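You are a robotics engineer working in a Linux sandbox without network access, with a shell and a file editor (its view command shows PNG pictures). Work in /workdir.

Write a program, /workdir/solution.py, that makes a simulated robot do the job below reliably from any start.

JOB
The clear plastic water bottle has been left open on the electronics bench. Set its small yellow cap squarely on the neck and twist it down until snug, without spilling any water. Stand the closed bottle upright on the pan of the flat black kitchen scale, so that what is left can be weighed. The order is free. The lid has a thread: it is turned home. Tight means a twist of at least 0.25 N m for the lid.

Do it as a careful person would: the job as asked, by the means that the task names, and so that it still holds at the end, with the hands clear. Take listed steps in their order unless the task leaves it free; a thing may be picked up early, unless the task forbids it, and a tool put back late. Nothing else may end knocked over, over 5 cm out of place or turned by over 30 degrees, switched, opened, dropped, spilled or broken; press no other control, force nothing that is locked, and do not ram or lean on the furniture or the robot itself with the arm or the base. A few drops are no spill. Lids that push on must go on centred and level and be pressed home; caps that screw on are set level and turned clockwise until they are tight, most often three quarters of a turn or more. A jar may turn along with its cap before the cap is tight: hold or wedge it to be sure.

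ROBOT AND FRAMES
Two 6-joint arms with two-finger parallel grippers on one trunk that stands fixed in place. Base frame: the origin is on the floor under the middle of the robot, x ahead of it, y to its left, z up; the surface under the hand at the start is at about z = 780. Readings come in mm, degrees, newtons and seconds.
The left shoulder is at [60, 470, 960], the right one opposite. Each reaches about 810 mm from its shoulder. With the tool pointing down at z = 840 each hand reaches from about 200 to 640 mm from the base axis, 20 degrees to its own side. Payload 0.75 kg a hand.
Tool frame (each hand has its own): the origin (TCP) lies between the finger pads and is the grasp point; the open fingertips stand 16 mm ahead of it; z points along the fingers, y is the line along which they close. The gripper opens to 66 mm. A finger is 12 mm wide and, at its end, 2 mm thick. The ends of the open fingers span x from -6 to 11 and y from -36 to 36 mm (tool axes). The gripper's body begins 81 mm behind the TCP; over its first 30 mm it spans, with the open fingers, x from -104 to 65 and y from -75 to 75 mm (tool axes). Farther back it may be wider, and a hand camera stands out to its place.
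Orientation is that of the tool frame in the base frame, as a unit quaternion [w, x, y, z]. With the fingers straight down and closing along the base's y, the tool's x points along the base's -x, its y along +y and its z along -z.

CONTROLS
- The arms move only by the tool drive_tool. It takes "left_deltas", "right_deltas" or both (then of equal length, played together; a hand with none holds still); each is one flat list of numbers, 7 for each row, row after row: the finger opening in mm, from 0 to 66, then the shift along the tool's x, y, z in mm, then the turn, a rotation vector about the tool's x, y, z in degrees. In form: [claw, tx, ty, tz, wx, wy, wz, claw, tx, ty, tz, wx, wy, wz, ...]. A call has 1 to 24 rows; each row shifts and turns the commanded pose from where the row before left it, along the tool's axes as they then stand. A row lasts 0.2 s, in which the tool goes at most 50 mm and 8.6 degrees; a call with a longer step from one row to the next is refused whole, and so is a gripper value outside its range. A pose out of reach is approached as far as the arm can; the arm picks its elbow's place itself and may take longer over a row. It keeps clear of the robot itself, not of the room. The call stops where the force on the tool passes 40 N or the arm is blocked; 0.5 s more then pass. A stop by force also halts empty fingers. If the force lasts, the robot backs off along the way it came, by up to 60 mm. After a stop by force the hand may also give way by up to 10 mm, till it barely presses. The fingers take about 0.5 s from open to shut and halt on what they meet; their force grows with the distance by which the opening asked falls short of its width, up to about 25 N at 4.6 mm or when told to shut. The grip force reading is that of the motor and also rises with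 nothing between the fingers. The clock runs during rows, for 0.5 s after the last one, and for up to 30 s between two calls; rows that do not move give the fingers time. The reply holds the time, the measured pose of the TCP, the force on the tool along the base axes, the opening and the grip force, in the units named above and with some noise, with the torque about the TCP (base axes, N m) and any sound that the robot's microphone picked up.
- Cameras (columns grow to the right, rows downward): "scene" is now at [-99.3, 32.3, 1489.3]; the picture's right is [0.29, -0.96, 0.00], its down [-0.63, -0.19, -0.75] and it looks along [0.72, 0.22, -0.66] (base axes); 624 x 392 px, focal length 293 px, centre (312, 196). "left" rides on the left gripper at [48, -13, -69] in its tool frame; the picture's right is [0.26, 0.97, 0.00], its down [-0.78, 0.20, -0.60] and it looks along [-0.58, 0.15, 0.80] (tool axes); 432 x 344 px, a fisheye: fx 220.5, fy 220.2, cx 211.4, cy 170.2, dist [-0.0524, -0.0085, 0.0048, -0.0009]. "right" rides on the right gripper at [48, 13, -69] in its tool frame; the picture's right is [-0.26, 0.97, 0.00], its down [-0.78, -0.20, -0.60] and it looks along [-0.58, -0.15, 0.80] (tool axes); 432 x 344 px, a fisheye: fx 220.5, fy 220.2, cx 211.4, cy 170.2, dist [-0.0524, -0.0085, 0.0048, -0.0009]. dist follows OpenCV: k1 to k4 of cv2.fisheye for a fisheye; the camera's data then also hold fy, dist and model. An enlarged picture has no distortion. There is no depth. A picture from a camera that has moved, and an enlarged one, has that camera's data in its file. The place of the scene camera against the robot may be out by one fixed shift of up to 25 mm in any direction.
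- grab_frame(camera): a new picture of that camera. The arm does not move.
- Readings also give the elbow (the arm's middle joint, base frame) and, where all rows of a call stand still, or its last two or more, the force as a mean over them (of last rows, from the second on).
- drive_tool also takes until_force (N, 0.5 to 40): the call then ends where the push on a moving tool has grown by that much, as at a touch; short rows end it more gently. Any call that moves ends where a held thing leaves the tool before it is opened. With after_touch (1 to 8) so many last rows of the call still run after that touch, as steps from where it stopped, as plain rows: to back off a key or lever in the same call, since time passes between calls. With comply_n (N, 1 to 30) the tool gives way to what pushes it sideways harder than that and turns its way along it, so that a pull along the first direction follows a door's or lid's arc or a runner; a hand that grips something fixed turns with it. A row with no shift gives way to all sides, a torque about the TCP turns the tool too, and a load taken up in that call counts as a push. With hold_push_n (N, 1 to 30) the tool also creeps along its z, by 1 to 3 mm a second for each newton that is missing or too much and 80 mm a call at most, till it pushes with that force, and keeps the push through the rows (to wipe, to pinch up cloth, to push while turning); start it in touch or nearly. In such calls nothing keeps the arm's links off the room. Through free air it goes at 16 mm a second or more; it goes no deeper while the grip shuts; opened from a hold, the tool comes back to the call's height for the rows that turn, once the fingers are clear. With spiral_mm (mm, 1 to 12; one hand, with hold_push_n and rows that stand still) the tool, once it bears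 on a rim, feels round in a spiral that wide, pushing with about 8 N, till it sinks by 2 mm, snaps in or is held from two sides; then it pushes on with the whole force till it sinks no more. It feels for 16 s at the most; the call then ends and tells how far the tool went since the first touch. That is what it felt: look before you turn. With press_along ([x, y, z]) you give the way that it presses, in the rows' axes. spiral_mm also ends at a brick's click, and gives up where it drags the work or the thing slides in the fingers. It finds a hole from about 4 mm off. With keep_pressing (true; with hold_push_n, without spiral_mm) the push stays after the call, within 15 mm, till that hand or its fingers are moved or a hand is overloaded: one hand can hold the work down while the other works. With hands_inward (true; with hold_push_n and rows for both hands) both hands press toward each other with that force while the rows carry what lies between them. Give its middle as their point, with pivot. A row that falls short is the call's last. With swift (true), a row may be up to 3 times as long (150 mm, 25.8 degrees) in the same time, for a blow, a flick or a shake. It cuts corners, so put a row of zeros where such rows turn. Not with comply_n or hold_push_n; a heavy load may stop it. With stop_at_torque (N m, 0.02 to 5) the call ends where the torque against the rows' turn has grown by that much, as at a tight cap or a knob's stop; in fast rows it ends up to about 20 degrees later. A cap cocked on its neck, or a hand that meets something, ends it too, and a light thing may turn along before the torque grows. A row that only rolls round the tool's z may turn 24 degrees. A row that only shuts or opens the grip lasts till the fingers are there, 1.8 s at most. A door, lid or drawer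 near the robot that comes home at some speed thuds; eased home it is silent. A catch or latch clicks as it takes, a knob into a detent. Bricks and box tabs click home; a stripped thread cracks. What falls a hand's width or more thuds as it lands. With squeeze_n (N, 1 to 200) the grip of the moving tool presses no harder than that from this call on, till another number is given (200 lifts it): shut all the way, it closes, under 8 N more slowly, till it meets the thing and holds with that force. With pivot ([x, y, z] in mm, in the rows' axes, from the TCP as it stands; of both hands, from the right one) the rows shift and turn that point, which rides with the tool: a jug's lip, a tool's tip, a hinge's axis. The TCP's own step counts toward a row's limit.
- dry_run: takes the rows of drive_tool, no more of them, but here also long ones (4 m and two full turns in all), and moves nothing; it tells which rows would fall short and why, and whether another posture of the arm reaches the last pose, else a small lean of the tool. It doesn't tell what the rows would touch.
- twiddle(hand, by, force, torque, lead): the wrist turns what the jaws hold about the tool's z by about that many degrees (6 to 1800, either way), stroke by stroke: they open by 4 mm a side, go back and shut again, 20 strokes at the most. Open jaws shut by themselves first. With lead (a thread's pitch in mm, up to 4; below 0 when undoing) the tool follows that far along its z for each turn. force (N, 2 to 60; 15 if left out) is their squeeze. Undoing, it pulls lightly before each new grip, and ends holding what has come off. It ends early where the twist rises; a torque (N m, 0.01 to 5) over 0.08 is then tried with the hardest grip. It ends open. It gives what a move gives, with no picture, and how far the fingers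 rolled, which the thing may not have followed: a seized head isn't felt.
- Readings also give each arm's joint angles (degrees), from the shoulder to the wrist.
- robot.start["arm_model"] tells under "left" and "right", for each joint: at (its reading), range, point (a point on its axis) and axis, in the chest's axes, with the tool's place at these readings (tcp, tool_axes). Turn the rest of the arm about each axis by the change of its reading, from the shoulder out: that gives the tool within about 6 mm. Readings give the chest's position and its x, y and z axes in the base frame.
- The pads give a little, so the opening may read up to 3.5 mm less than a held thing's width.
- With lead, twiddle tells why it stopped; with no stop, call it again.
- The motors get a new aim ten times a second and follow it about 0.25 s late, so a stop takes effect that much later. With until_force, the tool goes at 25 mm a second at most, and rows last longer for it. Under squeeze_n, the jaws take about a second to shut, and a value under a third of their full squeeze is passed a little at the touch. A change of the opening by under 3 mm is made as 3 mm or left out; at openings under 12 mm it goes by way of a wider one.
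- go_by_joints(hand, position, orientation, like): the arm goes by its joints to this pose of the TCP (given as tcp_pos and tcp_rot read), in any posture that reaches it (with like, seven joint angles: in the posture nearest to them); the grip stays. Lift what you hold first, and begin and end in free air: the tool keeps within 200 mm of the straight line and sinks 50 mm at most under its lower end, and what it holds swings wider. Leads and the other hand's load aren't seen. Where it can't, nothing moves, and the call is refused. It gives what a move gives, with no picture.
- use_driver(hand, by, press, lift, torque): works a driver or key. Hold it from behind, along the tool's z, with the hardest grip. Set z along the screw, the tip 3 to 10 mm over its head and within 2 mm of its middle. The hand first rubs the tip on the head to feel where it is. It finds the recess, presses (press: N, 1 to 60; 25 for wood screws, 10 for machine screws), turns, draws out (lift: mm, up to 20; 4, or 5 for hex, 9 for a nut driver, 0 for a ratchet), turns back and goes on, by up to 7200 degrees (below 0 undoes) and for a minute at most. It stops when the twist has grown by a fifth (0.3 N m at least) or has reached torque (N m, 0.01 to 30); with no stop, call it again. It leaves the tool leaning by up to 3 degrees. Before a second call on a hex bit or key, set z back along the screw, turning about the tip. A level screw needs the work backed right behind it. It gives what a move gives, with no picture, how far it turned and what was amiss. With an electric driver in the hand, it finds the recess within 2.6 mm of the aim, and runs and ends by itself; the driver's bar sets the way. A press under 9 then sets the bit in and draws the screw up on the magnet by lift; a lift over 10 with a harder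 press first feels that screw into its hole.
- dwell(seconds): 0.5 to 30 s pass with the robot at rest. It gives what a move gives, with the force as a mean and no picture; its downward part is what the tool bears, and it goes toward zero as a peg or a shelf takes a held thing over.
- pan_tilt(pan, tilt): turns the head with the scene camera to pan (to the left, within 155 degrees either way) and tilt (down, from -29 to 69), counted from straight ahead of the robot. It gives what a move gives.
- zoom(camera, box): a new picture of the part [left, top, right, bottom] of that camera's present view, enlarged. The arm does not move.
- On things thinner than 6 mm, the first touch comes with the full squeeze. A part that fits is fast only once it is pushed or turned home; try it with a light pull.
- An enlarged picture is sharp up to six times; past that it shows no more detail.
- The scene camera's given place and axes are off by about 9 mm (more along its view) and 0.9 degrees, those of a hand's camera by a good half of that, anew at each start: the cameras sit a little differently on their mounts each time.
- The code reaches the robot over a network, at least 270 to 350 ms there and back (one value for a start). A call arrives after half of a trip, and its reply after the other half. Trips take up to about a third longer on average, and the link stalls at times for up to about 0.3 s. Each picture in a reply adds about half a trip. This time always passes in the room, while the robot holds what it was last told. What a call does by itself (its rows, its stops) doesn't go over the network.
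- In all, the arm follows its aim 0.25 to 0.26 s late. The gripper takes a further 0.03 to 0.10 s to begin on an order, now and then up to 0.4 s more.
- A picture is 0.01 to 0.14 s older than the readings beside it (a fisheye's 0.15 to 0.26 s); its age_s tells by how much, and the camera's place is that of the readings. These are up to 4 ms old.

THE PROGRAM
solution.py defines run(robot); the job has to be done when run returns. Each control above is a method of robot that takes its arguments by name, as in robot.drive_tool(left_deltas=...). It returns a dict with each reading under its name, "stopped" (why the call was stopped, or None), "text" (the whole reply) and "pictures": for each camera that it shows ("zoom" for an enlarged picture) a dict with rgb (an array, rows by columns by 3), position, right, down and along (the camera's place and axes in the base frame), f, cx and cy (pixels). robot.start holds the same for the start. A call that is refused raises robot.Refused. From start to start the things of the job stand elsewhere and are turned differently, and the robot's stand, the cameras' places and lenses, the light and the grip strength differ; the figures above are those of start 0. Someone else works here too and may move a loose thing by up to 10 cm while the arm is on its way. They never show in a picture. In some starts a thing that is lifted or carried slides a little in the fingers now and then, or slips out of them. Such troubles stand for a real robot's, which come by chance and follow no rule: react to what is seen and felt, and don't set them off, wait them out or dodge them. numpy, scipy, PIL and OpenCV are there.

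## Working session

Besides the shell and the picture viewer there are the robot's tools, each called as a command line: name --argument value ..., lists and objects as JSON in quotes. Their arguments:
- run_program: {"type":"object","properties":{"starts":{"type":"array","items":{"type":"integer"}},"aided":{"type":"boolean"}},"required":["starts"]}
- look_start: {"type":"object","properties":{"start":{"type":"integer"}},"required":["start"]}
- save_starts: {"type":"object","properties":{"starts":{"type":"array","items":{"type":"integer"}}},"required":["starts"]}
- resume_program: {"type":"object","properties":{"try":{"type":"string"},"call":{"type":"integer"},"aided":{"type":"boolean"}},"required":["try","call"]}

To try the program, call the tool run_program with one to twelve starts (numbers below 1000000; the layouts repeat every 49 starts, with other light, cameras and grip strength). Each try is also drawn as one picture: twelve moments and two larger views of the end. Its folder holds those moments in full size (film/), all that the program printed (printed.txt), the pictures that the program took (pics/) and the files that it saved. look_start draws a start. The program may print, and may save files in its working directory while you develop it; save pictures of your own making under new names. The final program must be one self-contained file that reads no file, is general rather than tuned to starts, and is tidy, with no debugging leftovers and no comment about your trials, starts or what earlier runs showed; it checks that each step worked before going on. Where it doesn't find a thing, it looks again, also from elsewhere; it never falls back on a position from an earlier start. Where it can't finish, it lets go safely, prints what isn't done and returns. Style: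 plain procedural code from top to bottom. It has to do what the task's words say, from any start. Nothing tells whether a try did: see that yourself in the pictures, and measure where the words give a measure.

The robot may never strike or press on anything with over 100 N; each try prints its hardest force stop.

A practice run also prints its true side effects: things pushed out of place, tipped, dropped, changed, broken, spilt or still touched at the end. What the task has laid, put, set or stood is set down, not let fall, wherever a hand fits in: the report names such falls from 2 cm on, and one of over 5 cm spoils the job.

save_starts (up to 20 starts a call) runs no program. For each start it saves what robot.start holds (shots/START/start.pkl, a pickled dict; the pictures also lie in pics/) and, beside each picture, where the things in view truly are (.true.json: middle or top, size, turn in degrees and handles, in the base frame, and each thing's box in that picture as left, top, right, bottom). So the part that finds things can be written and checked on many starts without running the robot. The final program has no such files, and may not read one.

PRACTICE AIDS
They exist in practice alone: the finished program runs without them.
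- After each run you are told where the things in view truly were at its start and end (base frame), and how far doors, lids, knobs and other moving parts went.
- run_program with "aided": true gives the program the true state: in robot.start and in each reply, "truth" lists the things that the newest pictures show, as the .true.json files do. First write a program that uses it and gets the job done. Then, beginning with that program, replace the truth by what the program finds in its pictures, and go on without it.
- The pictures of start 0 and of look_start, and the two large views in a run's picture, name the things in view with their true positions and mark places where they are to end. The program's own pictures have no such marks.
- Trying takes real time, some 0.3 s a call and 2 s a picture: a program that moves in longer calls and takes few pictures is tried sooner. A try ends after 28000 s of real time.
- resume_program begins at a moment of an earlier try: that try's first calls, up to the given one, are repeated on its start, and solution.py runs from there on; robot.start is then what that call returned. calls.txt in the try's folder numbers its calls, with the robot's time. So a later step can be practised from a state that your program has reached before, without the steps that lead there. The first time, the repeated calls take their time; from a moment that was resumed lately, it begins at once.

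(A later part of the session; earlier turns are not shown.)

run_program --starts '[21,22,23,26,27,28,29,30,31,32,33,34]' --aided true

```text
start 21: the program ran to its end; ended at 908 s after 671 calls; force stops 0; side effects: none; picture: runs/037_start21/film.png
truly, at the start (base frame, mm): water bottle middle [452.0, 47.0, 886.0], turned -153.0 degrees; kitchen scale pan top [675.0, -140.0, 798.0], turned -90.0 degrees; lid middle [450.0, -100.0, 786.0], turned -90.0 degrees
truly, at the end (base frame, mm): water bottle middle [675.0, -133.0, 904.0], turned 169.0 degrees; kitchen scale pan top [675.0, -140.0, 798.0], turned -90.0 degrees; propeller tray middle [577.0, 500.0, 789.0], turned -90.0 degrees; kitchen scale tare button middle [571.0, -195.0, 799.0], slid to -0.0 (shut 0.0, open 2.0); lid middle [675.0, -133.0, 1008.0], turned 74.0 degrees; throttle stick middle [641.0, 182.0, 840.0], turned to -0.0 degrees (shut 0.0, open 48.0)
truly, parts that move: kitchen scale tare button slides from 0 (shut) to 2 (open) mm: -0 at the start, -0 to -0 on the way, -0 at the end; throttle stick turns from 0 (shut) to 48 (open) degrees: -0 at the start, -0 to -0 on the way, -0 at the end; arming switch turns from 0 (shut) to 40 (open) degrees: -0 at the start, -0 to -0 on the way, -0 at the end; pitch stick turns from 0 (shut) to 24 (open) degrees: -0 at the start, -0 to -0 on the way, -0 at the end; radio power key slides from 0 (shut) to 2 (open) mm: -0 at the start, -0 to -0 on the way, -0 at the end; flux remover spray trigger turns from 0 (shut) to 20 (open) degrees: -0 at the start, -0 to -0 on the way, -0 at the end
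Done: the cap is tight and the bottle stands on the pan.

start 22: the program ran to its end; ended at 1051 s after 786 calls; force stops 1, the hardest at 51 N; side effects: none; picture: runs/037_start22/film.png
truly, at the start (base frame, mm): water bottle middle [452.0, 22.0, 886.0], turned 113.0 degrees; kitchen scale pan top [675.0, -190.0, 798.0], turned -90.0 degrees; lid middle [450.0, -150.0, 786.0], turned -90.0 degrees
truly, at the end (base frame, mm): water bottle middle [664.0, -196.0, 904.0], turned 34.0 degrees; kitchen scale pan top [675.0, -190.0, 798.0], turned -90.0 degrees; lid middle [664.0, -196.0, 1008.0], turned 106.0 degrees; propeller tray middle [577.0, 450.0, 789.0], turned -90.0 degrees; kitchen scale tare button middle [571.0, -245.0, 799.0], slid to -0.0 (shut 0.0, open 2.0)
truly, parts that move: kitchen scale tare button slides from 0 (shut) to 2 (open) mm: -0 at the start, -0 to -0 on the way, -0 at the end; throttle stick turns from 0 (shut) to 48 (open) degrees: -0 at the start, -0 to -0 on the way, -0 at the end; pitch stick turns from 0 (shut) to 24 (open) degrees: -0 at the start, -0 to -0 on the way, -0 at the end; radio power key slides from 0 (shut) to 2 (open) mm: -0 at the start, -0 to -0 on the way, -0 at the end; arming switch turns from 0 (shut) to 40 (open) degrees: -0 at the start, -0 to -0 on the way, -0 at the end; flux remover spray trigger turns from 0 (shut) to 20 (open) degrees: -0 at the start, -0 to -0 on the way, -0 at the end
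Done: the cap is tight and the bottle stands on the pan.

start 23: the program ran to its end; ended at 602 s after 460 calls; force stops 0; side effects: none; picture: runs/037_start23/film.png
truly, at the start (base frame, mm): water bottle middle [494.0, 186.0, 886.0], turned 138.0 degrees; kitchen scale pan top [675.0, -90.0, 798.0], turned -90.0 degrees; lid middle [450.0, -50.0, 786.0], turned -90.0 degrees
truly, at the end (base frame, mm): water bottle middle [662.0, -86.0, 904.0], turned 86.0 degrees; kitchen scale pan top [675.0, -90.0, 798.0], turned -90.0 degrees; throttle stick middle [641.0, 232.0, 840.0], turned to -0.0 degrees (shut 0.0, open 48.0); propeller tray middle [577.0, 550.0, 789.0], turned -90.0 degrees; kitchen scale tare button middle [571.0, -145.0, 799.0], slid to -0.0 (shut 0.0, open 2.0); lid middle [662.0, -86.0, 1008.0], turned -9.0 degrees; arming switch middle [676.0, 251.0, 832.0], turned to -0.0 degrees (shut 0.0, open 40.0); radio power key middle [649.0, 190.0, 820.0], slid to -0.0 (shut 0.0, open 2.0)
truly, parts that move: kitchen scale tare button slides from 0 (shut) to 2 (open) mm: -0 at the start, -0 to -0 on the way, -0 at the end; throttle stick turns from 0 (shut) to 48 (open) degrees: -0 at the start, -0 to -0 on the way, -0 at the end; radio power key slides from 0 (shut) to 2 (open) mm: -0 at the start, -0 to -0 on the way, -0 at the end; pitch stick turns from 0 (shut) to 24 (open) degrees: -0 at the start, -0 to -0 on the way, -0 at the end; arming switch turns from 0 (shut) to 40 (open) degrees: -0 at the start, -0 to -0 on the way, -0 at the end; flux remover spray trigger turns from 0 (shut) to 20 (open) degrees: -0 at the start, -0 to -0 on the way, -0 at the end
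Done: the cap is tight and the bottle stands on the pan.

start 26: the program ran to its end; ended at 559 s after 413 calls; force stops 0; side effects: none; picture: runs/037_start26/film.png
truly, at the start (base frame, mm): water bottle middle [361.0, 63.0, 886.0], turned 133.0 degrees; kitchen scale pan top [675.0, -90.0, 798.0], turned -90.0 degrees; lid middle [450.0, -50.0, 786.0], turned -90.0 degrees
truly, at the end (base frame, mm): water bottle middle [668.0, -76.0, 904.0], turned 106.0 degrees; kitchen scale pan top [675.0, -90.0, 798.0], turned -90.0 degrees; throttle stick middle [641.0, 232.0, 840.0], turned to -0.0 degrees (shut 0.0, open 48.0); propeller tray middle [577.0, 550.0, 789.0], turned -90.0 degrees; arming switch middle [676.0, 251.0, 832.0], turned to -0.0 degrees (shut 0.0, open 40.0); radio power key middle [649.0, 190.0, 820.0], slid to -0.0 (shut 0.0, open 2.0); kitchen scale tare button middle [571.0, -145.0, 799.0], slid to -0.0 (shut 0.0, open 2.0); radio transmitter middle [649.0, 190.0, 800.0], turned -90.0 degrees; pitch stick middle [649.0, 148.0, 842.0], turned to -0.0 degrees (shut 0.0, open 24.0)
truly, parts that move: throttle stick turns from 0 (shut) to 48 (open) degrees: -0 at the start, -0 to -0 on the way, -0 at the end; arming switch turns from 0 (shut) to 40 (open) degrees: -0 at the start, -0 to -0 on the way, -0 at the end; radio power key slides from 0 (shut) to 2 (open) mm: -0 at the start, -0 to -0 on the way, -0 at the end; kitchen scale tare button slides from 0 (shut) to 2 (open) mm: -0 at the start, -0 to -0 on the way, -0 at the end; pitch stick turns from 0 (shut) to 24 (open) degrees: -0 at the start, -0 to -0 on the way, -0 at the end; flux remover spray trigger turns from 0 (shut) to 20 (open) degrees: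 -0 at the start, -0 to -0 on the way, -0 at the end
Done: the cap is tight and the bottle stands on the pan.

start 27: the program ran to its end; ended at 401 s after 417 calls; force stops 1, the hardest at 40 N; side effects: bottle tipped; spilled 214 ml or g; spilled 214 ml, and the words allow no drop; something was spilt; picture: runs/037_start27/film.png
truly, at the start (base frame, mm): water bottle middle [416.0, 1.0, 886.0], turned 112.0 degrees; kitchen scale pan top [675.0, -140.0, 798.0], turned -90.0 degrees; lid middle [450.0, -100.0, 786.0], turned -90.0 degrees
truly, at the end (base frame, mm): water bottle middle [319.0, 18.0, 812.0], turned 18.0 degrees; kitchen scale pan top [675.0, -140.0, 798.0], turned -90.0 degrees; lid middle [487.0, -221.0, 786.0], turned -100.0 degrees; propeller tray middle [577.0, 500.0, 789.0], turned -90.0 degrees
truly, parts that move: kitchen scale tare button slides from 0 (shut) to 2 (open) mm: -0 at the start, -0 to -0 on the way, -0 at the end; throttle stick turns from 0 (shut) to 48 (open) degrees: -0 at the start, -0 to -0 on the way, -0 at the end; arming switch turns from 0 (shut) to 40 (open) degrees: -0 at the start, -0 to -0 on the way, -0 at the end; radio power key slides from 0 (shut) to 2 (open) mm: -0 at the start, -0 to -0 on the way, -0 at the end; pitch stick turns from 0 (shut) to 24 (open) degrees: -0 at the start, -0 to -0 on the way, -0 at the end
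Not done: the cap is not tight and the bottle is not on the pan, because the bottle could not be found and gripped.

start 28: the program ran to its end; ended at 499 s after 377 calls; force stops 0; side effects: none; picture: runs/037_start28/film.png
truly, at the start (base frame, mm): water bottle middle [470.0, 175.0, 886.0], turned 138.0 degrees; kitchen scale pan top [675.0, -90.0, 798.0], turned -90.0 degrees; lid middle [450.0, -50.0, 786.0], turned -90.0 degrees; radio transmitter middle [649.0, 190.0, 800.0], turned -90.0 degrees
truly, at the end (base frame, mm): water bottle middle [684.0, -87.0, 904.0], turned 76.0 degrees; kitchen scale pan top [675.0, -90.0, 798.0], turned -90.0 degrees; throttle stick middle [641.0, 232.0, 840.0], turned to -0.0 degrees (shut 0.0, open 48.0); propeller tray middle [577.0, 550.0, 789.0], turned -90.0 degrees; arming switch middle [676.0, 251.0, 832.0], turned to -0.0 degrees (shut 0.0, open 40.0); radio power key middle [649.0, 190.0, 820.0], slid to -0.0 (shut 0.0, open 2.0); kitchen scale tare button middle [571.0, -145.0, 799.0], slid to -0.0 (shut 0.0, open 2.0); radio transmitter middle [649.0, 190.0, 800.0], turned -90.0 degrees; pitch stick middle [649.0, 148.0, 842.0], turned to -0.0 degrees (shut 0.0, open 24.0)
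truly, parts that move: kitchen scale tare button slides from 0 (shut) to 2 (open) mm: -0 at the start, -0 to -0 on the way, -0 at the end; radio power key slides from 0 (shut) to 2 (open) mm: -0 at the start, -0 to -0 on the way, -0 at the end; pitch stick turns from 0 (shut) to 24 (open) degrees: -0 at the start, -0 to -0 on the way, -0 at the end; arming switch turns from 0 (shut) to 40 (open) degrees: -0 at the start, -0 to -0 on the way, -0 at the end; throttle stick turns from 0 (shut) to 48 (open) degrees: -0 at the start, -0 to -0 on the way, -0 at the end; flux remover spray trigger turns from 0 (shut) to 20 (open) degrees: -0 at the start, -0 to -0 on the way, -0 at the end
Done: the cap is tight and the bottle stands on the pan.

start 29: the program ran to its end; ended at 573 s after 411 calls; force stops 0; side effects: none; picture: runs/037_start29/film.png
truly, at the start (base frame, mm): water bottle middle [389.0, 14.0, 886.0], turned 171.0 degrees; kitchen scale pan top [675.0, -90.0, 798.0], turned -90.0 degrees; lid middle [450.0, -50.0, 786.0], turned -90.0 degrees
truly, at the end (base frame, mm): water bottle middle [675.0, -89.0, 904.0], turned 153.0 degrees; kitchen scale pan top [675.0, -90.0, 798.0], turned -90.0 degrees; throttle stick middle [641.0, 232.0, 840.0], turned to -0.0 degrees (shut 0.0, open 48.0); propeller tray middle [577.0, 550.0, 789.0], turned -90.0 degrees; kitchen scale tare button middle [571.0, -145.0, 799.0], slid to -0.0 (shut 0.0, open 2.0); arming switch middle [676.0, 251.0, 832.0], turned to -0.0 degrees (shut 0.0, open 40.0); mug middle [640.0, -510.0, 787.0], turned -90.0 degrees; radio power key middle [649.0, 190.0, 820.0], slid to -0.0 (shut 0.0, open 2.0); radio transmitter middle [649.0, 190.0,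 800.0], turned -90.0 degrees; lid middle [675.0, -89.0, 1008.0], turned 0.0 degrees
truly, parts that move: throttle stick turns from 0 (shut) to 48 (open) degrees: -0 at the start, -0 to -0 on the way, -0 at the end; kitchen scale tare button slides from 0 (shut) to 2 (open) mm: -0 at the start, -0 to -0 on the way, -0 at the end; radio power key slides from 0 (shut) to 2 (open) mm: -0 at the start, -0 to -0 on the way, -0 at the end; pitch stick turns from 0 (shut) to 24 (open) degrees: -0 at the start, -0 to -0 on the way, -0 at the end; arming switch turns from 0 (shut) to 40 (open) degrees: -0 at the start, -0 to -0 on the way, -0 at the end; flux remover spray trigger turns from 0 (shut) to 20 (open) degrees: -0 at the start, -0 to -0 on the way, -0 at the end
Done: the cap is tight and the bottle stands on the pan.

start 30: the program ran to its end; ended at 587 s after 440 calls; force stops 0; side effects: none; picture: runs/037_start30/film.png
truly, at the start (base frame, mm): water bottle middle [419.0, 98.0, 886.0], turned 17.0 degrees; kitchen scale pan top [675.0, -90.0, 798.0], turned -90.0 degrees; lid middle [450.0, -50.0, 786.0], turned -90.0 degrees; radio transmitter middle [649.0, 190.0, 800.0], turned -90.0 degrees
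truly, at the end (base frame, mm): water bottle middle [687.0, -92.0, 904.0], turned -37.0 degrees; kitchen scale pan top [675.0, -90.0, 798.0], turned -90.0 degrees; throttle stick middle [641.0, 232.0, 840.0], turned to -0.0 degrees (shut 0.0, open 48.0); propeller tray middle [577.0, 550.0, 789.0], turned -90.0 degrees; kitchen scale tare button middle [571.0, -145.0, 799.0], slid to -0.0 (shut 0.0, open 2.0); arming switch middle [676.0, 251.0, 832.0], turned to -0.0 degrees (shut 0.0, open 40.0); radio power key middle [649.0, 190.0, 820.0], slid to -0.0 (shut 0.0, open 2.0); radio transmitter middle [649.0, 190.0, 800.0], turned -90.0 degrees; lid middle [687.0, -92.0, 1008.0], turned -35.0 degrees; pitch stick middle [649.0, 148.0, 842.0], turned to -0.0 degrees (shut 0.0, open 24.0)
truly, parts that move: throttle stick turns from 0 (shut) to 48 (open) degrees: -0 at the start, -0 to -0 on the way, -0 at the end; kitchen scale tare button slides from 0 (shut) to 2 (open) mm: -0 at the start, -0 to -0 on the way, -0 at the end; pitch stick turns from 0 (shut) to 24 (open) degrees: -0 at the start, -0 to -0 on the way, -0 at the end; radio power key slides from 0 (shut) to 2 (open) mm: -0 at the start, -0 to -0 on the way, -0 at the end; arming switch turns from 0 (shut) to 40 (open) degrees: -0 at the start, -0 to -0 on the way, -0 at the end; flux remover spray trigger turns from 0 (shut) to 20 (open) degrees: -0 at the start, -0 to -0 on the way, -0 at the end
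Done: the cap is tight and the bottle stands on the pan.

start 31: the program ran to its end; ended at 662 s after 541 calls; force stops 0; side effects: none; picture: runs/037_start31/film.png
truly, at the start (base frame, mm): water bottle middle [372.0, -64.0, 886.0], turned 129.0 degrees; kitchen scale pan top [675.0, -140.0, 798.0], turned -90.0 degrees; lid middle [450.0, -100.0, 786.0], turned -90.0 degrees; kitchen scale middle [657.0, -140.0, 789.0], turned -90.0 degrees
truly, at the end (base frame, mm): water bottle middle [676.0, -148.0, 904.0], turned 105.0 degrees; kitchen scale pan top [675.0, -140.0, 798.0], turned -90.0 degrees; propeller tray middle [577.0, 500.0, 789.0], turned -90.0 degrees; lid middle [676.0, -148.0, 1008.0], turned -9.0 degrees; kitchen scale tare button middle [571.0, -195.0, 799.0], slid to -0.0 (shut 0.0, open 2.0); throttle stick middle [641.0, 182.0, 840.0], turned to -0.0 degrees (shut 0.0, open 48.0); arming switch middle [676.0, 201.0, 832.0], turned to -0.0 degrees (shut 0.0, open 40.0)
truly, parts that move: kitchen scale tare button slides from 0 (shut) to 2 (open) mm: -0 at the start, -0 to -0 on the way, -0 at the end; throttle stick turns from 0 (shut) to 48 (open) degrees: -0 at the start, -0 to -0 on the way, -0 at the end; pitch stick turns from 0 (shut) to 24 (open) degrees: -0 at the start, -0 to -0 on the way, -0 at the end; radio power key slides from 0 (shut) to 2 (open) mm: -0 at the start, -0 to -0 on the way, -0 at the end; arming switch turns from 0 (shut) to 40 (open) degrees: -0 at the start, -0 to -0 on the way, -0 at the end; flux remover spray trigger turns from 0 (shut) to 20 (open) degrees: -0 at the start, -0 to -0 on the way, -0 at the end
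Done: the cap is tight and the bottle stands on the pan.

start 32: the program ran to its end; ended at 594 s after 485 calls; force stops 0; side effects: none; picture: runs/037_start32/film.png
truly, at the start (base frame, mm): water bottle middle [379.0, -99.0, 886.0], turned -158.0 degrees; kitchen scale pan top [675.0, -190.0, 798.0], turned -90.0 degrees
truly, at the end (base frame, mm): water bottle middle [684.0, -187.0, 904.0], turned 157.0 degrees; kitchen scale pan top [675.0, -190.0, 798.0], turned -90.0 degrees; kitchen scale tare button middle [571.0, -245.0, 799.0], slid to -0.0 (shut 0.0, open 2.0); lid middle [684.0, -187.0, 1008.0], turned -30.0 degrees; propeller tray middle [577.0, 450.0, 789.0], turned -90.0 degrees; throttle stick middle [641.0, 132.0, 840.0], turned to -0.0 degrees (shut 0.0, open 48.0)
truly, parts that move: kitchen scale tare button slides from 0 (shut) to 2 (open) mm: -0 at the start, -0 to -0 on the way, -0 at the end; throttle stick turns from 0 (shut) to 48 (open) degrees: -0 at the start, -0 to -0 on the way, -0 at the end; pitch stick turns from 0 (shut) to 24 (open) degrees: -0 at the start, -0 to -0 on the way, -0 at the end; radio power key slides from 0 (shut) to 2 (open) mm: -0 at the start, -0 to -0 on the way, -0 at the end; arming switch turns from 0 (shut) to 40 (open) degrees: -0 at the start, -0 to -0 on the way, -0 at the end; flux remover spray trigger turns from 0 (shut) to 20 (open) degrees: -0 at the start, -0 to -0 on the way, -0 at the end
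Done: the cap is tight and the bottle stands on the pan.

start 33: the program ran to its end; ended at 264 s after 190 calls; force stops 0; side effects: bottle/cap on the floor; picture: runs/037_start33/film.png
truly, at the start (base frame, mm): water bottle middle [452.0, 74.0, 886.0], turned 32.0 degrees; kitchen scale pan top [675.0, -140.0, 798.0], turned -90.0 degrees; lid middle [450.0, -100.0, 786.0], turned -90.0 degrees
truly, at the end (base frame, mm): water bottle middle [338.0, -126.0, 886.0], turned 13.0 degrees; kitchen scale pan top [675.0, -140.0, 798.0], turned -90.0 degrees; propeller tray middle [577.0, 500.0, 789.0], turned -90.0 degrees
truly, parts that move: kitchen scale tare button slides from 0 (shut) to 2 (open) mm: -0 at the start, -0 to -0 on the way, -0 at the end; throttle stick turns from 0 (shut) to 48 (open) degrees: -0 at the start, -0 to -0 on the way, -0 at the end; arming switch turns from 0 (shut) to 40 (open) degrees: -0 at the start, -0 to -0 on the way, -0 at the end; radio power key slides from 0 (shut) to 2 (open) mm: -0 at the start, -0 to -0 on the way, -0 at the end; pitch stick turns from 0 (shut) to 24 (open) degrees: -0 at the start, -0 to -0 on the way, -0 at the end
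Not done: the cap is not tight and the bottle is not on the pan, because test.

start 34: the program ran to its end; ended at 583 s after 440 calls; force stops 0; side effects: none; picture: runs/037_start34/film.png
truly, at the start (base frame, mm): water bottle middle [442.0, -8.0, 886.0], turned 117.0 degrees; kitchen scale pan top [675.0, -190.0, 798.0], turned -90.0 degrees; lid middle [450.0, -150.0, 786.0], turned -90.0 degrees
truly, at the end (base frame, mm): water bottle middle [692.0, -190.0, 904.0], turned 73.0 degrees; kitchen scale pan top [675.0, -190.0, 798.0], turned -90.0 degrees; propeller tray middle [577.0, 450.0, 789.0], turned -90.0 degrees; lid middle [692.0, -190.0, 1008.0], turned -18.0 degrees
truly, parts that move: kitchen scale tare button slides from 0 (shut) to 2 (open) mm: -0 at the start, -0 to -0 on the way, -0 at the end; pitch stick turns from 0 (shut) to 24 (open) degrees: -0 at the start, -0 to -0 on the way, -0 at the end; throttle stick turns from 0 (shut) to 48 (open) degrees: -0 at the start, -0 to -0 on the way, -0 at the end; arming switch turns from 0 (shut) to 40 (open) degrees: -0 at the start, -0 to -0 on the way, -0 at the end; radio power key slides from 0 (shut) to 2 (open) mm: -0 at the start, -0 to -0 on the way, -0 at the end; flux remover spray trigger turns from 0 (shut) to 20 (open) degrees: -0 at the start, -0 to -0 on the way, -0 at the end
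Not done: the bottle is not on the pan, because test.
```

```bash
cd /workdir; python3 ev.py 037; cat dv.py
```

```text
start21 L23.2@23 c9 L22.8@77 R30.2@103 c13 L36.0@160 gap-7.6 putdown R30.4@423 capslid(3,20) gap-5.4 T268.0:0.48 R28.6@596 c15 off [4.93 4.34 0. ]
start22 L22.7@20 R30.6@58 c3 LEFT c1 L23.0@98 c3 SLID L22.7@130 c3 SLID L22.7@163 c8 SLID L22.7@204 c8 L34.9@244 gap-7.0 FORCE@490 putdown R30.2@519 gap-0.8 gap-7.0 T272.0:0.46 R29.5@709 c16 off [-6.61 -6.62 0. ]
start23 L23.2@24 c9 L22.4@73 R30.8@102 putdown R30.8@143 c17 L37.4@212 gap-7.5 T280.0:0.48 R27.4@373 c18 off [-7.5 3.92 0. ]
start26 L22.8@20 R30.7@42 putdown R30.7@80 c12 L36.5@135 gap-6.8 T348.0:0.46 R27.6@326 c18 off [1.28 7.55 0. ]
start27 L22.6@28 c13 L22.4@85 R31.3@114 capslid(3,20) c10 SLID L22.5@165 c3 LEFT c1 FORCE@184 GIVEUP the bottle could not be found and gripped putdown
start28 L23.0@23 R30.9@53 c16 L34.4@119 gap-1.1 gap-7.4 T288.0:0.5 R30.0@299 c16 off [14.79 -1.99 0. ]
start29 L22.7@20 c14 L22.7@88 R30.9@119 c13 L34.1@177 gap-8.0 T268.0:0.47 R28.2@332 c16 off [7.18 3.55 0. ]
start30 L24.2@27 c12 L22.6@80 R30.9@113 c18 L34.1@183 gap-7.4 T276.0:0.49 R28.1@365 c15 off [19.56 -0.28 0. ]
start31 L22.6@23 c13 L22.9@143 R31.1@173 c13 L35.9@233 gap-3.2 gap-6.5 T272.0:0.46 R27.0@448 c20 off [10.62 -1.69 0. ]
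start32 L22.8@25 c4 SLID L22.8@129 c7 L22.4@173 R30.4@197 c7 L34.6@243 capslid(2,14) gap-8.0 T289.0:0.45 R27.0@392 c20 off [18.42 -0.98 0. ]
start33 L22.8@23 c12 L22.8@75 R30.4@97 c13 L37.9@155 GIVEUP test heard(thud, thud'])@177 heard(thud'])@178
start34 L22.7@20 c6 L22.7@64 R30.7@95 c12 L35.8@151 capslid(3,27) putdown R30.4@199 gap-5.9 T272.0:0.5 R29.8@366 c16 GIVEUP test
import sys,re
# compact view of a dev.txt: dv.py run [from_call [to_call]] [-f]  (-f keeps forces)
a=[x for x in sys.argv[1:] if not x.startswith('-')];lo=int(a[1]) if len(a)>1 else 0;hi=int(a[2]) if len(a)>2 else 10**9
prev=''
for l in open(f'runs/{a[0]}/dev.txt'):
    m=re.match(r'\s*([\d.]+) #(\d+) (.*)',l)
    if not m or not lo<=int(m[2])<=hi: continue
    t=m[3]
    if '-f' not in sys.argv: t=re.sub(r' F \[.*?\] T \[.*?\]','',t)
    if '-q' not in sys.argv: t=re.sub(r' q \[.*?\]','',t)
    t=re.sub(r'(\d\.\d)\d',r'\1',t) if '-p' not in sys.argv else t
    t=re.sub(r'\s+',' ',t).replace('[ ','[').replace(' ]',']').replace('.0,','').replace('.0]',']').replace('L None None None','').replace('B None None None None','')
    if t.startswith(' truth'): prev+=' |'+t[6:]
    else:
        if prev: print(prev[:230])
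        prev=f'#{m[2]} {t}'
print(prev[:230])
```

View /workdir/runs/037_start27/film.png

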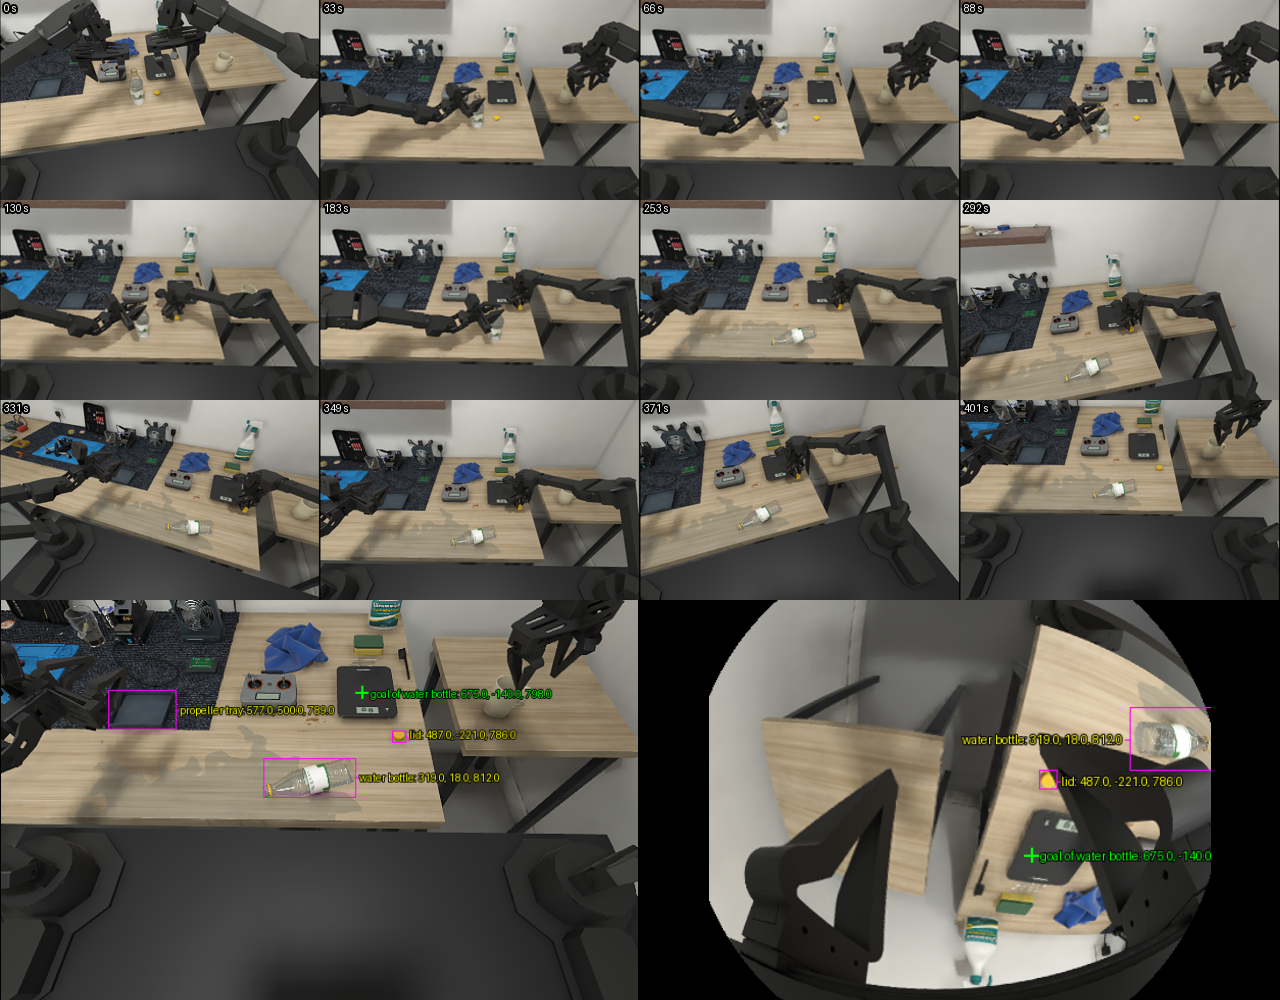

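```bash
cd /workdir; python3 dv.py 037_start27 140 200 -f; sed -n 165,200p runs/037_start27/calls.txt | cut -c1-260
```

```text
#140 carry left p [345.9 -91.2 1007.] err [0.1 3.4 -17.4] rerr [1.6 1.2 0.1] F [-7.5, 15.3, -1] T [-0.4, -0.1, 0] w 21.8
#141 yellow 3000 0.5 | B [335 -95 901] 100.0 2 [793 1009] L [486 -220 835] -101.0 5
#143 lower left p [347.5 -81.7 994.7] err [-0.4 -0.8 -25.7] rerr [2.4 1.5 -0.1] F [3.1, -9.7, -3.3] T [0.4, 0.2, 0] w 21.8
#144 lower left p [347.5 -81.2 995.6] err [-0.4 -0.3 -20.8] rerr [2.1 1.3 -0.1] F [2.8, -5.9, -0.2] T [0.4, 0.1, -0] w 21.8
#145 lower left p [347.1 -80.9 995.6] err [-0.8 -0.0 -16.8] rerr [1.8 1.2 -0.1] F [-1.8, 0.7, 1] T [0.3, 0.1, 0] w 21.8
#146 lower left p [347.2 -80.8 995.2] err [-0.7 0.0 -13.2] rerr [1.5 1.1 -0.2] F [2.1, -2.3, 2.3] T [0.3, 0.2, 0] w 21.8
#147 lower left p [347. -80.7 993.6] err [-0.9 0.1 -10.8] rerr [1.3 1. -0.3] F [-0.9, 0.2, 3.7] T [0.5, 0.3, 0] w 21.8
#148 lower left p [347. -80.7 993.7] err [-0.9 0.1 -6.7] rerr [1. 0.7 -0.3] F [-0.9, 1 5.8] T [0.5, 0.3, 0] w 21.8
#149 lower left p [347.2 -80.6 993.6] err [-0.7 0.2 -2.8] rerr [0.4 0.6 -0.] F [-2.1, 5.6, 8.2] T [0.5, 0.2, -0] w 21.8
#150 lower left p [347.2 -80.6 993.6] err [-0.7 0.2 1.2] rerr [-0.1 0.3 -0.1] F [-1.2, 0 8.9] T [0.4, 0.3, 0] w 21.8
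#151 lower left p [347.4 -80.4 993.6] err [-0.5 0.4 5.2] rerr [-0.5 0.1 -0.1] F [0.8, -1.5, 10.8] T [0.5, 0.3, -0] w 21.8 | B [336 -84 887] 99.0 2 [779 995] L [487 -219 837] -101.0 5
#158 station 70 left p [314.1 -18. 988.6] err [-0.7 -1.2 -18.5] rerr [1.7 0.6 -0.3] F [3.5, -9.2, -7.9] T [-0.2, -0 0] w 65.9
#159 band 1797 [357.0 -80.3 987.1]
#159 band 39 [1174.4 -1122.8 1298.2] | B [339 -86 886] 100.0 0 [780 993] L [487 -219 839] -101.0 5
#159 seen [357.0 -80.3 987.1] [10.4 -0.0 0.5]
#161 station 35 left p [341.5 -48.8 980.9] err [-2.4 2.1 -7.9] rerr [1. 0.4 -0.2] F [-6.6, 10.8, 4.4] T [0.1, 0.1, 0] w 65.9
#162 band 2793 [355.5 -82. 989.2]
#162 band 554 [508.4 -344.5 1103.7]
#162 band 129 [847.8 -766.4 1330.3] | B [339 -86 886] 100.0 0 [780 993] L [487 -219 839] -101.0 5
#162 seen [355.5 -82. 989.2] [-1.4 -1.6 2.1]
#163 at bottle left p [356.4 -81.5 989.2] err [-1.5 2.6 -7.5] rerr [0.9 0.3 0.3] F [-6.8, 13.3, 2] T [-0.3, -0.2, -0] w 65.9
#165 gripped left p [354.6 -83.3 988.7] err [-3.3 0.8 -8] rerr [0.3 1.3 -0.1] F [-3.4, 6 4.1] T [0.1, 0.3, 0] w 22.5 | B [341 -85 887] 99.0 0 [780 993] L [487 -219 840] -101.0 5
#168 carry left p [355.2 -84.2 988.9] err [-2.7 -0.0 -19.8] rerr [0.8 1.7 -0.1] F [-2.2, -0.4, -4.1] T [-0.5, 0.1, 0] w 22.4
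#169 yellow 3186 1.0 | B [341 -86 887] 99.0 0 [780 993] L [487 -219 840] -101.0 5
#170 carry left p [355. -84.2 988.8] err [-2.3 -0.9 -31.9] rerr [2.3 2.7 -0.1] F [-0.7, -1.8, -9.6] T [-0.6, 0 0] w 22.3
#171 yellow 3186 1.0 | B [341 -86 887] 98.0 0 [780 993] L [487 -219 840] -101.0 5
#172 carry left p [356. -84. 989.4] err [-0.9 -1.6 -43.3] rerr [4.2 2.3 0.1] F [2.9, -3 -12.9] T [0 0 -0] w 22.2
#173 yellow 3186 1.0 | B [345 -84 888] 98.0 2 [780 995] L [487 -219 840] -101.0 5
#174  >> drive_tool ['stopped in row 6 (left hand): the held thing left the tool; the commanded pose is now the measured one']
#174 carry left p [346.2 -106.6 1024.] err [0. 0. 0.] rerr [0. 0. 0.] F [0.3, -1.7, -1.4] T [-0.3, -0.1, 0] w 0.0 | B [355 -101 887] 97.0 0 [780 993] L [486 -220 839] -101.0 5
#184  >> drive_tool ['stopped in row 2 (left hand): the force on the tool passed its limit at 40 N (the readings are from after the stop); the commanded pose is now the measured one']
#184 station 70 left p [317.1 -43.8 1004.6] err [0. 0. 0.] rerr [0. 0. 0.] F [0.5, -0.8, 1.8] T [0.4, 0 -0] w 66.0
#185 band 3988 [355.7 -54.2 985.2]
#186 band 665 [459.2 -30.0 906.7]
#186 band 155 [349.2 -46.5 981.6] | B [343 -73 889] 97.0 16 [775 1002] L [487 -219 841] -101.0 5
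#186 seen [349.2 -46.5 981.6] [2.9 59.9 -7.5]
#188 station 110 left p [294.6 48.5 996.5] err [-2.0 -4.6 -8.8] rerr [0.9 0.8 -0.4] F [5.1, -12 -7.7] T [0.2, 0.1, -0] w 65.9
#190 band 460 [440.9 36.7 903.4]
#190 band 121 [484.7 -179.1 852.8]
#195 pick_out ring_outline 2717 [477.2 -207.9 879] [477.2 -207.9 879] 0.0
#196 pick_out ring_outline 4837 [204.7 -49.1 1278.5] [97.7 -37.7 1352.2] 0.0
#196 pick_out ring_outline 951 [256.7 -70.8 1282.2] [39.5 -19.7 1412.9] 0.0
#196 pick_out ring_outline 797 [562.1 -143.0 1122] [562.1 -143.0 1122] 0.0
#196 pick_out ring_outline 378 [1119.3 -213.5 816.4] [1406.4 -262.4 659.2] 0.1
#197 pick_out ring_outline 900 [308.2 123.6 815.3] [308.2 123.6 815.3] 0.0
#198 pick_out ring_outline 4792 [205.7 -49.2 1277.8] [61.4 -33.6 1376.4] 0.0
#198 pick_out ring_outline 925 [255.7 -70.7 1282.8] [108.3 -32.6 1372.8] 0.3
#198 pick_out ring_outline 168 [997.8 -227.4 879.8] [997.8 -227.4 879.8] 0.0
#199 pick_out ring_outline 4775 [205.4 -49.2 1278] [60.5 -33.5 1376.9] 0.0
#199 pick_out ring_outline 925 [256.7 -70.9 1281.8] [109.2 -32.8 1372.3] 0.3
#199 pick_out ring_outline 168 [997.7 -227.2 879.8] [997.7 -227.2 879.8] 0.0
#200 pick_out ring_outline 920 [257.2 -71. 1281.7] [32.1 -18.1 1417.2] 0.0
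#200 pick_out ring_outline 891 [212.0 -50.4 1276.1] [205.1 -49.4 1280.7] 0.1
#200 pick_out ring_outline 786 [563.2 -143.1 1121.4] [563.2 -143.1 1121.4] 0.0
#200 pick_out ring_outline 374 [1107.5 -211.8 823.6] [1290.5 -243.5 725.1] 0.0
165 216.3 s drive_tool
166 216.6 s grab_frame
167 217.1 s zoom
168 218.8 s drive_tool
169 219.0 s zoom
170 220.6 s drive_tool
171 220.9 s zoom
172 222.5 s drive_tool
173 222.8 s zoom
174 225.4 s drive_tool
175 225.8 s grab_frame
176 227.7 s drive_tool
177 229.4 s drive_tool
178 231.5 s drive_tool
179 233.3 s drive_tool
180 234.5 s drive_tool
181 235.7 s drive_tool
182 237.0 s drive_tool
183 238.2 s drive_tool
184 239.5 s drive_tool
185 239.8 s zoom
186 240.3 s zoom
187 242.3 s drive_tool
188 243.6 s drive_tool
189 243.9 s zoom
190 244.4 s zoom
191 246.2 s drive_tool
192 249.2 s drive_tool
193 251.6 s drive_tool
194 252.0 s zoom
195 252.4 s zoom
196 252.9 s zoom
197 253.5 s zoom
198 254.0 s zoom
199 254.7 s zoom
200 255.2 s zoom
```

```bash
cd /workdir; python3 dv.py 037_start22 66 135 -f; echo ......; python3 dv.py 037_start22 478 496 -f
```

```text
#66 carry left p [430.4 -4.5 985.1] err [1.6 0.9 -21] rerr [2.1 0.5 0.3] F [4.1, -3.3, -6.7] T [-0.1, -0.5, -0] w 22.7
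#67 yellow 4041 1.0 | B [451 20 887] 114.0 0 [780 993] L [484 -218 829] -99.0 3
#68 carry left p [430.8 -3.9 985.2] err [1.9 1.7 -32.9] rerr [3.1 1.3 0.5] F [2.3, 0.1, -11.7] T [-0.1, -0.5, -0] w 22.7
#69 yellow 4041 1.0 | B [451 20 887] 114.0 0 [780 993] L [484 -219 829] -99.0 3
#70 carry left p [429.4 -5.2 987.] err [0.8 1.2 -43.1] rerr [3.7 2.8 0.3] F [0.8, -1.4, -15.2] T [-0.4, -0.2, 0] w 22.7
#71 yellow 4041 1.0 | B [448 18 889] 114.0 1 [781 996] L [484 -219 829] -99.0 3
#72  >> drive_tool ['stopped in row 6 (left hand): the held thing left the tool; the commanded pose is now the measured one']
#72 carry left p [411.4 -26.4 1005.1] err [0. 0. 0.] rerr [0. 0. 0.] F [1.3, -1.3, 0.4] T [0 -0 0] w 12.2 | B [401 34 887] 64.0 0 [780 993] L [484 -219 830] -99.0 3
#78 station 70 left p [371. 30.9 989.] err [1.3 -0.8 -6.9] rerr [0.4 0.1 0.2] F [7.6, -9.5, -9.6] T [-0.2, -0.3, -0] w 65.9
#79 band 3102 [375.2 12.2 986.4]
#79 band 1153 [426.2 -45.1 1011] | B [400 35 886] 64.0 0 [780 993] L [484 -219 829] -99.0 3
#79 seen [426.2 -45.1 1011] [15.1 -18.6 23.8]
#81 station 35 left p [406.1 -17.2 1005.9] err [0.0 1.1 4] rerr [-0.3 -0.2 0.1] F [-9 12 2] T [-0.3, -0.2, 0] w 65.9
#82 band 7057 [412.6 -3.6 991.2]
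#82 band 1675 [589.7 -455.2 1474.1]
#83 band 175 [504.5 -55.8 914.2]
#83 band 138 [410.4 -51.5 1080.8]
#83 band 98 [427.3 -4.7 1001.3]
#83 band 98 [403.1 16.6 1012.3]
#83 band 77 [422.2 5.6 1065]
#83 band 42 [794.4 -1051.0 456.9] | B [400 35 886] 64.0 0 [780 993] L [484 -219 829] -99.0 3
#83 seen [427.3 -4.7 1001.3] [1.1 40.3 -9.6]
#85 station 110 left p [359.6 83.4 1015.9] err [0.5 -1.1 -5.8] rerr [0.6 0.6 0.2] F [8.5, -10.9, -6] T [0.3, 0.2, -0.1] w 65.9
#86 band 2816 [374.3 10.6 985.1]
#86 band 250 [789.3 -236.9 902.3]
#86 band 171 [522.5 -269.1 1015.3]
#86 band 90 [820.0 -675.1 1079.3]
#86 band 72 [1942.3 -1025.7 756.8]
#86 band 71 [2486.5 -1609.4 609.2]
#86 band 45 [1422.8 -699.0 772.5]
#87 band 450 [460.8 15.5 922.4]
#87 band 234 [376.8 5.8 985.8] | B [400 35 886] 64.0 0 [780 993] L [483 -219 829] -99.0 3
#87 seen [376.8 5.8 985.8] [-50.5 10.6 -15.4]
#88 station 110 left p [317.6 95.3 1002.5] err [3.3 -2.5 -4.2] rerr [0.4 0.2 0.4] F [8.5, -9.7, -6] T [0.3, 0.2, -0] w 65.9
#89 band 1180 [372.1 6.8 987.8]
#89 band 400 [1161.6 -614.7 740]
#89 band 113 [1081.5 -482.3 869.9]
#89 band 54 [2838.5 -1889.1 612]
#89 band 38 [1073.0 -844.3 1189.9]
#89 band 34 [742.6 -508.0 1098.1] | B [400 35 886] 64.0 0 [780 993] L [483 -219 829] -99.0 3
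#89 seen [372.1 6.8 987.8] [-4.7 0.9 1.9]
#91 station 70 left p [332.5 64. 988.2] err [-0.0 2.2 4.4] rerr [-0.5 -0.2 0.] F [-5.5, 10 3.6] T [0 -0 -0.1] w 65.9
#92 band 1927 [373.0 8.8 987.7] | B [400 35 886] 64.0 0 [780 993] L [483 -219 829] -99.0 3
#92 seen [373.0 8.8 987.7] [0.9 1.9 -0.1]
#93 station 35 left p [352.4 37.3 983.6] err [-1.0 1.7 5.3] rerr [-0.6 -0.2 -0.3] F [-7.8, 10.1, 3.2] T [-0.3, -0.2, 0] w 65.9
#94 band 2734 [374.4 11.1 986.9]
#94 band 551 [562.3 -206.1 1108.2]
#94 band 385 [659.0 -261.2 1161.3] | B [400 35 886] 64.0 0 [780 993] L [483 -219 829] -99.0 3
#94 seen [374.4 11.1 986.9] [1.4 2.2 -0.7]
#96 at bottle left p [375.2 11.4 985.8] err [-1.1 2.0 3.7] rerr [-0.5 0. 0.1] F [-7 11.3, 1.7] T [-0.3, -0.2, -0.1] w 65.9
#98 gripped left p [377. 11.4 986.4] err [0.7 2.0 4.3] rerr [-0.1 -0.6 0.2] F [-2.1, 6.8, 1.1] T [-0.1, -0.3, -0] w 23.0 | B [399 33 887] 64.0 0 [780 993] L [483 -219 829] -99.0 3
#101 carry left p [376.8 10.9 986.3] err [0.5 1.5 -7.7] rerr [1.2 -0.3 0.1] F [-1.4, 0.1, -5.7] T [-0.2, -0.4, 0] w 22.7
#102 yellow 2914 1.0 | B [399 33 887] 63.0 0 [780 993] L [484 -219 829] -99.0 3
#103 carry left p [377.1 10.9 986.5] err [0.6 1.0 -19.5] rerr [2. 0.6 0.] F [1.9, -1 -12.9] T [-0.2, -0.3, -0] w 22.7
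#104 yellow 2914 1.0 | B [398 32 887] 63.0 1 [780 994] L [484 -219 829] -99.0 3
#105 carry left p [376.1 11.2 1002.3] err [-0.3 0.8 -15.7] rerr [1.5 0.9 0.] F [-1.3, 0.8, -8.4] T [0.1, 0 0] w 23.8
#106 yellow 2914 0.1 | B [398 31 887] 61.0 1 [780 994] L [484 -219 829] -99.0 3
#108 lower left p [376.4 11. 1003.5] err [-0.0 0.8 -10.5] rerr [1.4 0.7 -0.1] F [1.5, -1.9, -1.2] T [0.3, 0.2, 0] w 22.0
#109 lower left p [376.3 11. 1005.3] err [-0.1 0.8 -4.7] rerr [0.9 0.4 -0.1] F [-0.1, 1.4, -0.9] T [0.4, 0.2, -0] w 22.0
#110 lower left p [376.3 11. 1005.8] err [-0.1 0.8 -0.2] rerr [0.4 0.1 -0.1] F [-0.5, 2.1, 2.4] T [0.4, 0.2, -0] w 22.0
#111 lower left p [376.6 10.8 1003.2] err [0.1 0.6 1.1] rerr [0.4 0.1 -0.1] F [1.7, -2.1, 3.6] T [0.4, 0.2, 0] w 22.0
#112 lower left p [376.6 10.8 1002.8] err [0.1 0.6 4.7] rerr [-0. -0.2 -0.] F [1.2, -1.3, 6.1] T [0.4, 0.2, 0] w 22.0
#113 lower left p [376.6 10.7 1002.8] err [0.1 0.5 8.7] rerr [-0.6 -0.7 -0.1] F [-1.4, 3.2, 7.5] T [0.4, 0.1, -0] w 22.0
#114 lower left p [376.4 10.5 1002.8] err [-0.0 0.3 12.7] rerr [-0.8 -0.9 -0.1] F [-2 1.4, 8.5] T [0.4, 0.2, 0] w 22.0
#115 lower left p [376.5 10.4 1002.7] err [0.0 0.2 16.6] rerr [-1.4 -1.2 -0.1] F [-3.7, 6.2, 10.2] T [0.4, 0.1, -0] w 22.0
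#116 lower left p [376. 9.9 1002.7] err [-0.4 -0.2 20.6] rerr [-1.9 -1.7 -0.2] F [-2.6, 3.9, 12.9] T [0.3, 0.1, 0] w 22.0 | B [400 28 887] 60.0 2 [779 995] L [483 -218 829] -99.0 3
#122 station 70 left p [337.5 68.5 989.3] err [0.4 -1.9 -4.4] rerr [0.4 0.3 -0.1] F [4.9, -9.5, -9.3] T [-0.3, -0.2, 0] w 65.9
#123 band 1830 [371.8 -0.5 987.1] | B [400 25 886] 60.0 0 [780 993] L [484 -218 829] -99.0 3
#123 seen [371.8 -0.5 987.1] [-5.1 -10.6 0.1]
#125 station 35 left p [352.7 29.3 982.1] err [-1.2 2.2 4.5] rerr [-0.6 -0.3 0.2] F [-5.3, 10.7, 3.4] T [-0.1, -0.1, -0] w 65.9
#126 band 2674 [374.3 1.4 987.3]
#126 band 519 [564.7 -226.8 1115.8]
#126 band 361 [671.5 -291.0 1176.4] | B [400 25 886] 60.0 0 [780 993] L [484 -218 829] -99.0 3
#126 seen [374.3 1.4 987.3] [2.4 2.0 0.1]
#128 at bottle left p [374.8 1.2 986.] err [-2.1 0.7 3.2] rerr [-0.3 -0.2 -0.1] F [-5.7, 6.4, 1.5] T [-0.3, -0.1, 0.1] w 65.9
#130 gripped left p [377.3 1.8 986.3] err [0.3 1.3 3.5] rerr [0.1 -1. 0.1] F [-0.9, 4.3, -0.4] T [-0.2, -0.5, -0.1] w 22.7 | B [400 24 887] 59.0 0 [780 993] L [484 -218 829] -99.0 3
#133 carry left p [377.4 1.7 986.2] err [0.4 1.2 -8.5] rerr [1.3 -0.4 0.1] F [0.6, 1.4, -8.1] T [-0.2, -0.5, -0] w 22.3
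#134 yellow 2987 1.0 | B [400 24 887] 59.0 0 [780 993] L [484 -218 829] -99.0 3
#135 carry left p [378.2 1.8 986.5] err [1.3 1.2 -20.2] rerr [2.2 0.3 0.5] F [0.9, 0.3, -13.4] T [-0.2, -0.5, -0] w 22.3
......
#481 TAKEN OFF | B [368 -118 887] 45.0 1 [780 994] L [371 -120 1045] 21.0 1
#490  >> drive_tool ['stopped in row 2 (right hand): the force on the tool passed its limit at 51 N (the readings are from after the stop); the commanded pose is now the measured one']
#493 put down [486.6 -216.3 783.9] | B [368 -117 887] 45.0 1 [780 994] L [483 -218 786] 1.0 0
#496 station 160 right p [458.1 -235.9 944.7] err [-1.2 -2.8 -14.6] rerr [1.2 5.2 0.3] F [4.1, 2.7, -7.3] T [0.1, -0.2, 0] w 65.9
```

```bash
cd /workdir; cat ld.py; python3 - <<'EOF'
exec(open('ld.py').read())
import pickle
L=pickle.load(open('runs/037_start22/log.pkl','rb'))
P={e['call']:e for e in L}
ims=[cv2.resize(P[c]['pic']['rgb'],(400,400)) for c in (71,79,82,83,86,87)]
cv2.imwrite('view/m.png',np.vstack([np.hstack(ims[:3]),np.hstack(ims[3:])])[...,::-1])
EOF
for r in 032 034 036 037; do python3 ev.py $r | grep -E 'LEFT|SLID'; done
```

```text
import pickle,cv2,numpy as np,sys
from types import SimpleNamespace
src=''.join(open('/workdir/src/'+f).read() for f in ('a_head.py','b_move.py','c_see.py'))
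exec(src)
def dbg(*a): pass
np.set_printoptions(precision=2,suppress=True,linewidth=200)
def pics(run,tag=None):
    out=[]
    for l in pickle.load(open(f'/workdir/runs/{run}/log.pkl','rb')):
        if tag is not None and not l['tag'].startswith(tag): continue
        p=dict(l['pic']); p['position']=np.array(p['position'],float)
        if l['cam'] in l['mount']:
            P,A=read_pose(SimpleNamespace(now=l['now']),l['cam']); Q=l.get('lean',{}).get(l['cam'],np.eye(3))
            p['position']=P+Q@(p['position']-P-A@l['mount'][l['cam']])
            for n in ('right','down','along'): p[n]=Q@np.array(p[n])
        p['log']=l; out.append(p)
    return out
def save(rows,name='m',scale=1):
    M=np.vstack([np.hstack(r) for r in rows])[...,::-1]
    cv2.imwrite(f'/workdir/view/{name}.png',cv2.resize(M,None,fx=scale,fy=scale,interpolation=cv2.INTER_AREA))
start2 L22.9@20 c10 L22.9@73 R30.7@100 c7 SLID L22.9@147 c4 LEFT c1 L22.9@171 c8 L36.9@213 gap-5.7 T264.0:0.4 R29.1@369 c15 off [37.97 6.23 0. ] R29.6@446 c8 off [-5.17 -3.32 0. ]
start10 L22.8@23 c5 LEFT c1 L23.2@56 c10 L23.6@98 R30.8@126 c12 L36.1@183 gap-7.1 T264.0:0.38 R28.1@343 c5 LEFT c1 off [-327.06 54.01 0. ] R28.1@387 c17 off [31.44 7.75 0. ] R28.5@464 c7 LEFT c2 off [35.88 3.36 0. ] R27.4@513 c8 FORCE@533 c8 heard(thud'])@558 GIVEUP the closed bottle could not be found
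start15 L23.4@26 R30.8@62 capslid(1,20) c6 LEFT c1 L22.6@96 c3 LEFT c1 L22.6@121 c10 L35.1@163 capslid(1,21) capslid(-0,21) gap-6.2 T264.0:0.4 R29.6@316 c16 off [ 4.61 -13.41 0. ]
start18 L22.4@25 c4 SLID L22.7@65 c9 L22.7@112 R30.8@134 c3 SLID    >> drive_tool ["left hand out of reach, approached as far as the ar L22.7@173 c8    >> drive_tool ["left hand out of reach, approached as far as the ar L35.2@223 capslid(4,20) gap-6.9 T272.0:0.39 R27.5@380 c17 off [27.48 -1.29 0. ]
start21 L22.8@24 c3 SLID L23.2@63 c8 L22.8@108 R30.4@139 c13 L35.6@198 gap-7.4 T272.0:0.48 R28.2@349 c16 off [-1.94 -0.65 0. ]
start22 L22.7@20 R30.6@58 c3 LEFT c1 L23.0@98 c3 SLID L22.7@130 c3 SLID L22.7@163 c8 SLID L22.7@204 c8 L34.9@244 gap-7.0 FORCE@490 putdown R30.2@519 gap-0.8 gap-7.0 T272.0:0.46 R29.5@709 c16 off [-6.61 -6.62 0. ]
start27 L22.6@28 c13 L22.4@85 R31.3@114 capslid(3,20) c10 SLID L22.5@165 c3 LEFT c1 FORCE@184 GIVEUP the bottle could not be found and gripped putdown
start32 L22.8@25 c4 SLID L22.8@129 c7 L22.4@173 R30.4@197 c7 L34.6@243 capslid(2,14) gap-8.0 T289.0:0.45 R27.0@392 c20 off [18.42 -0.98 0. ]
```

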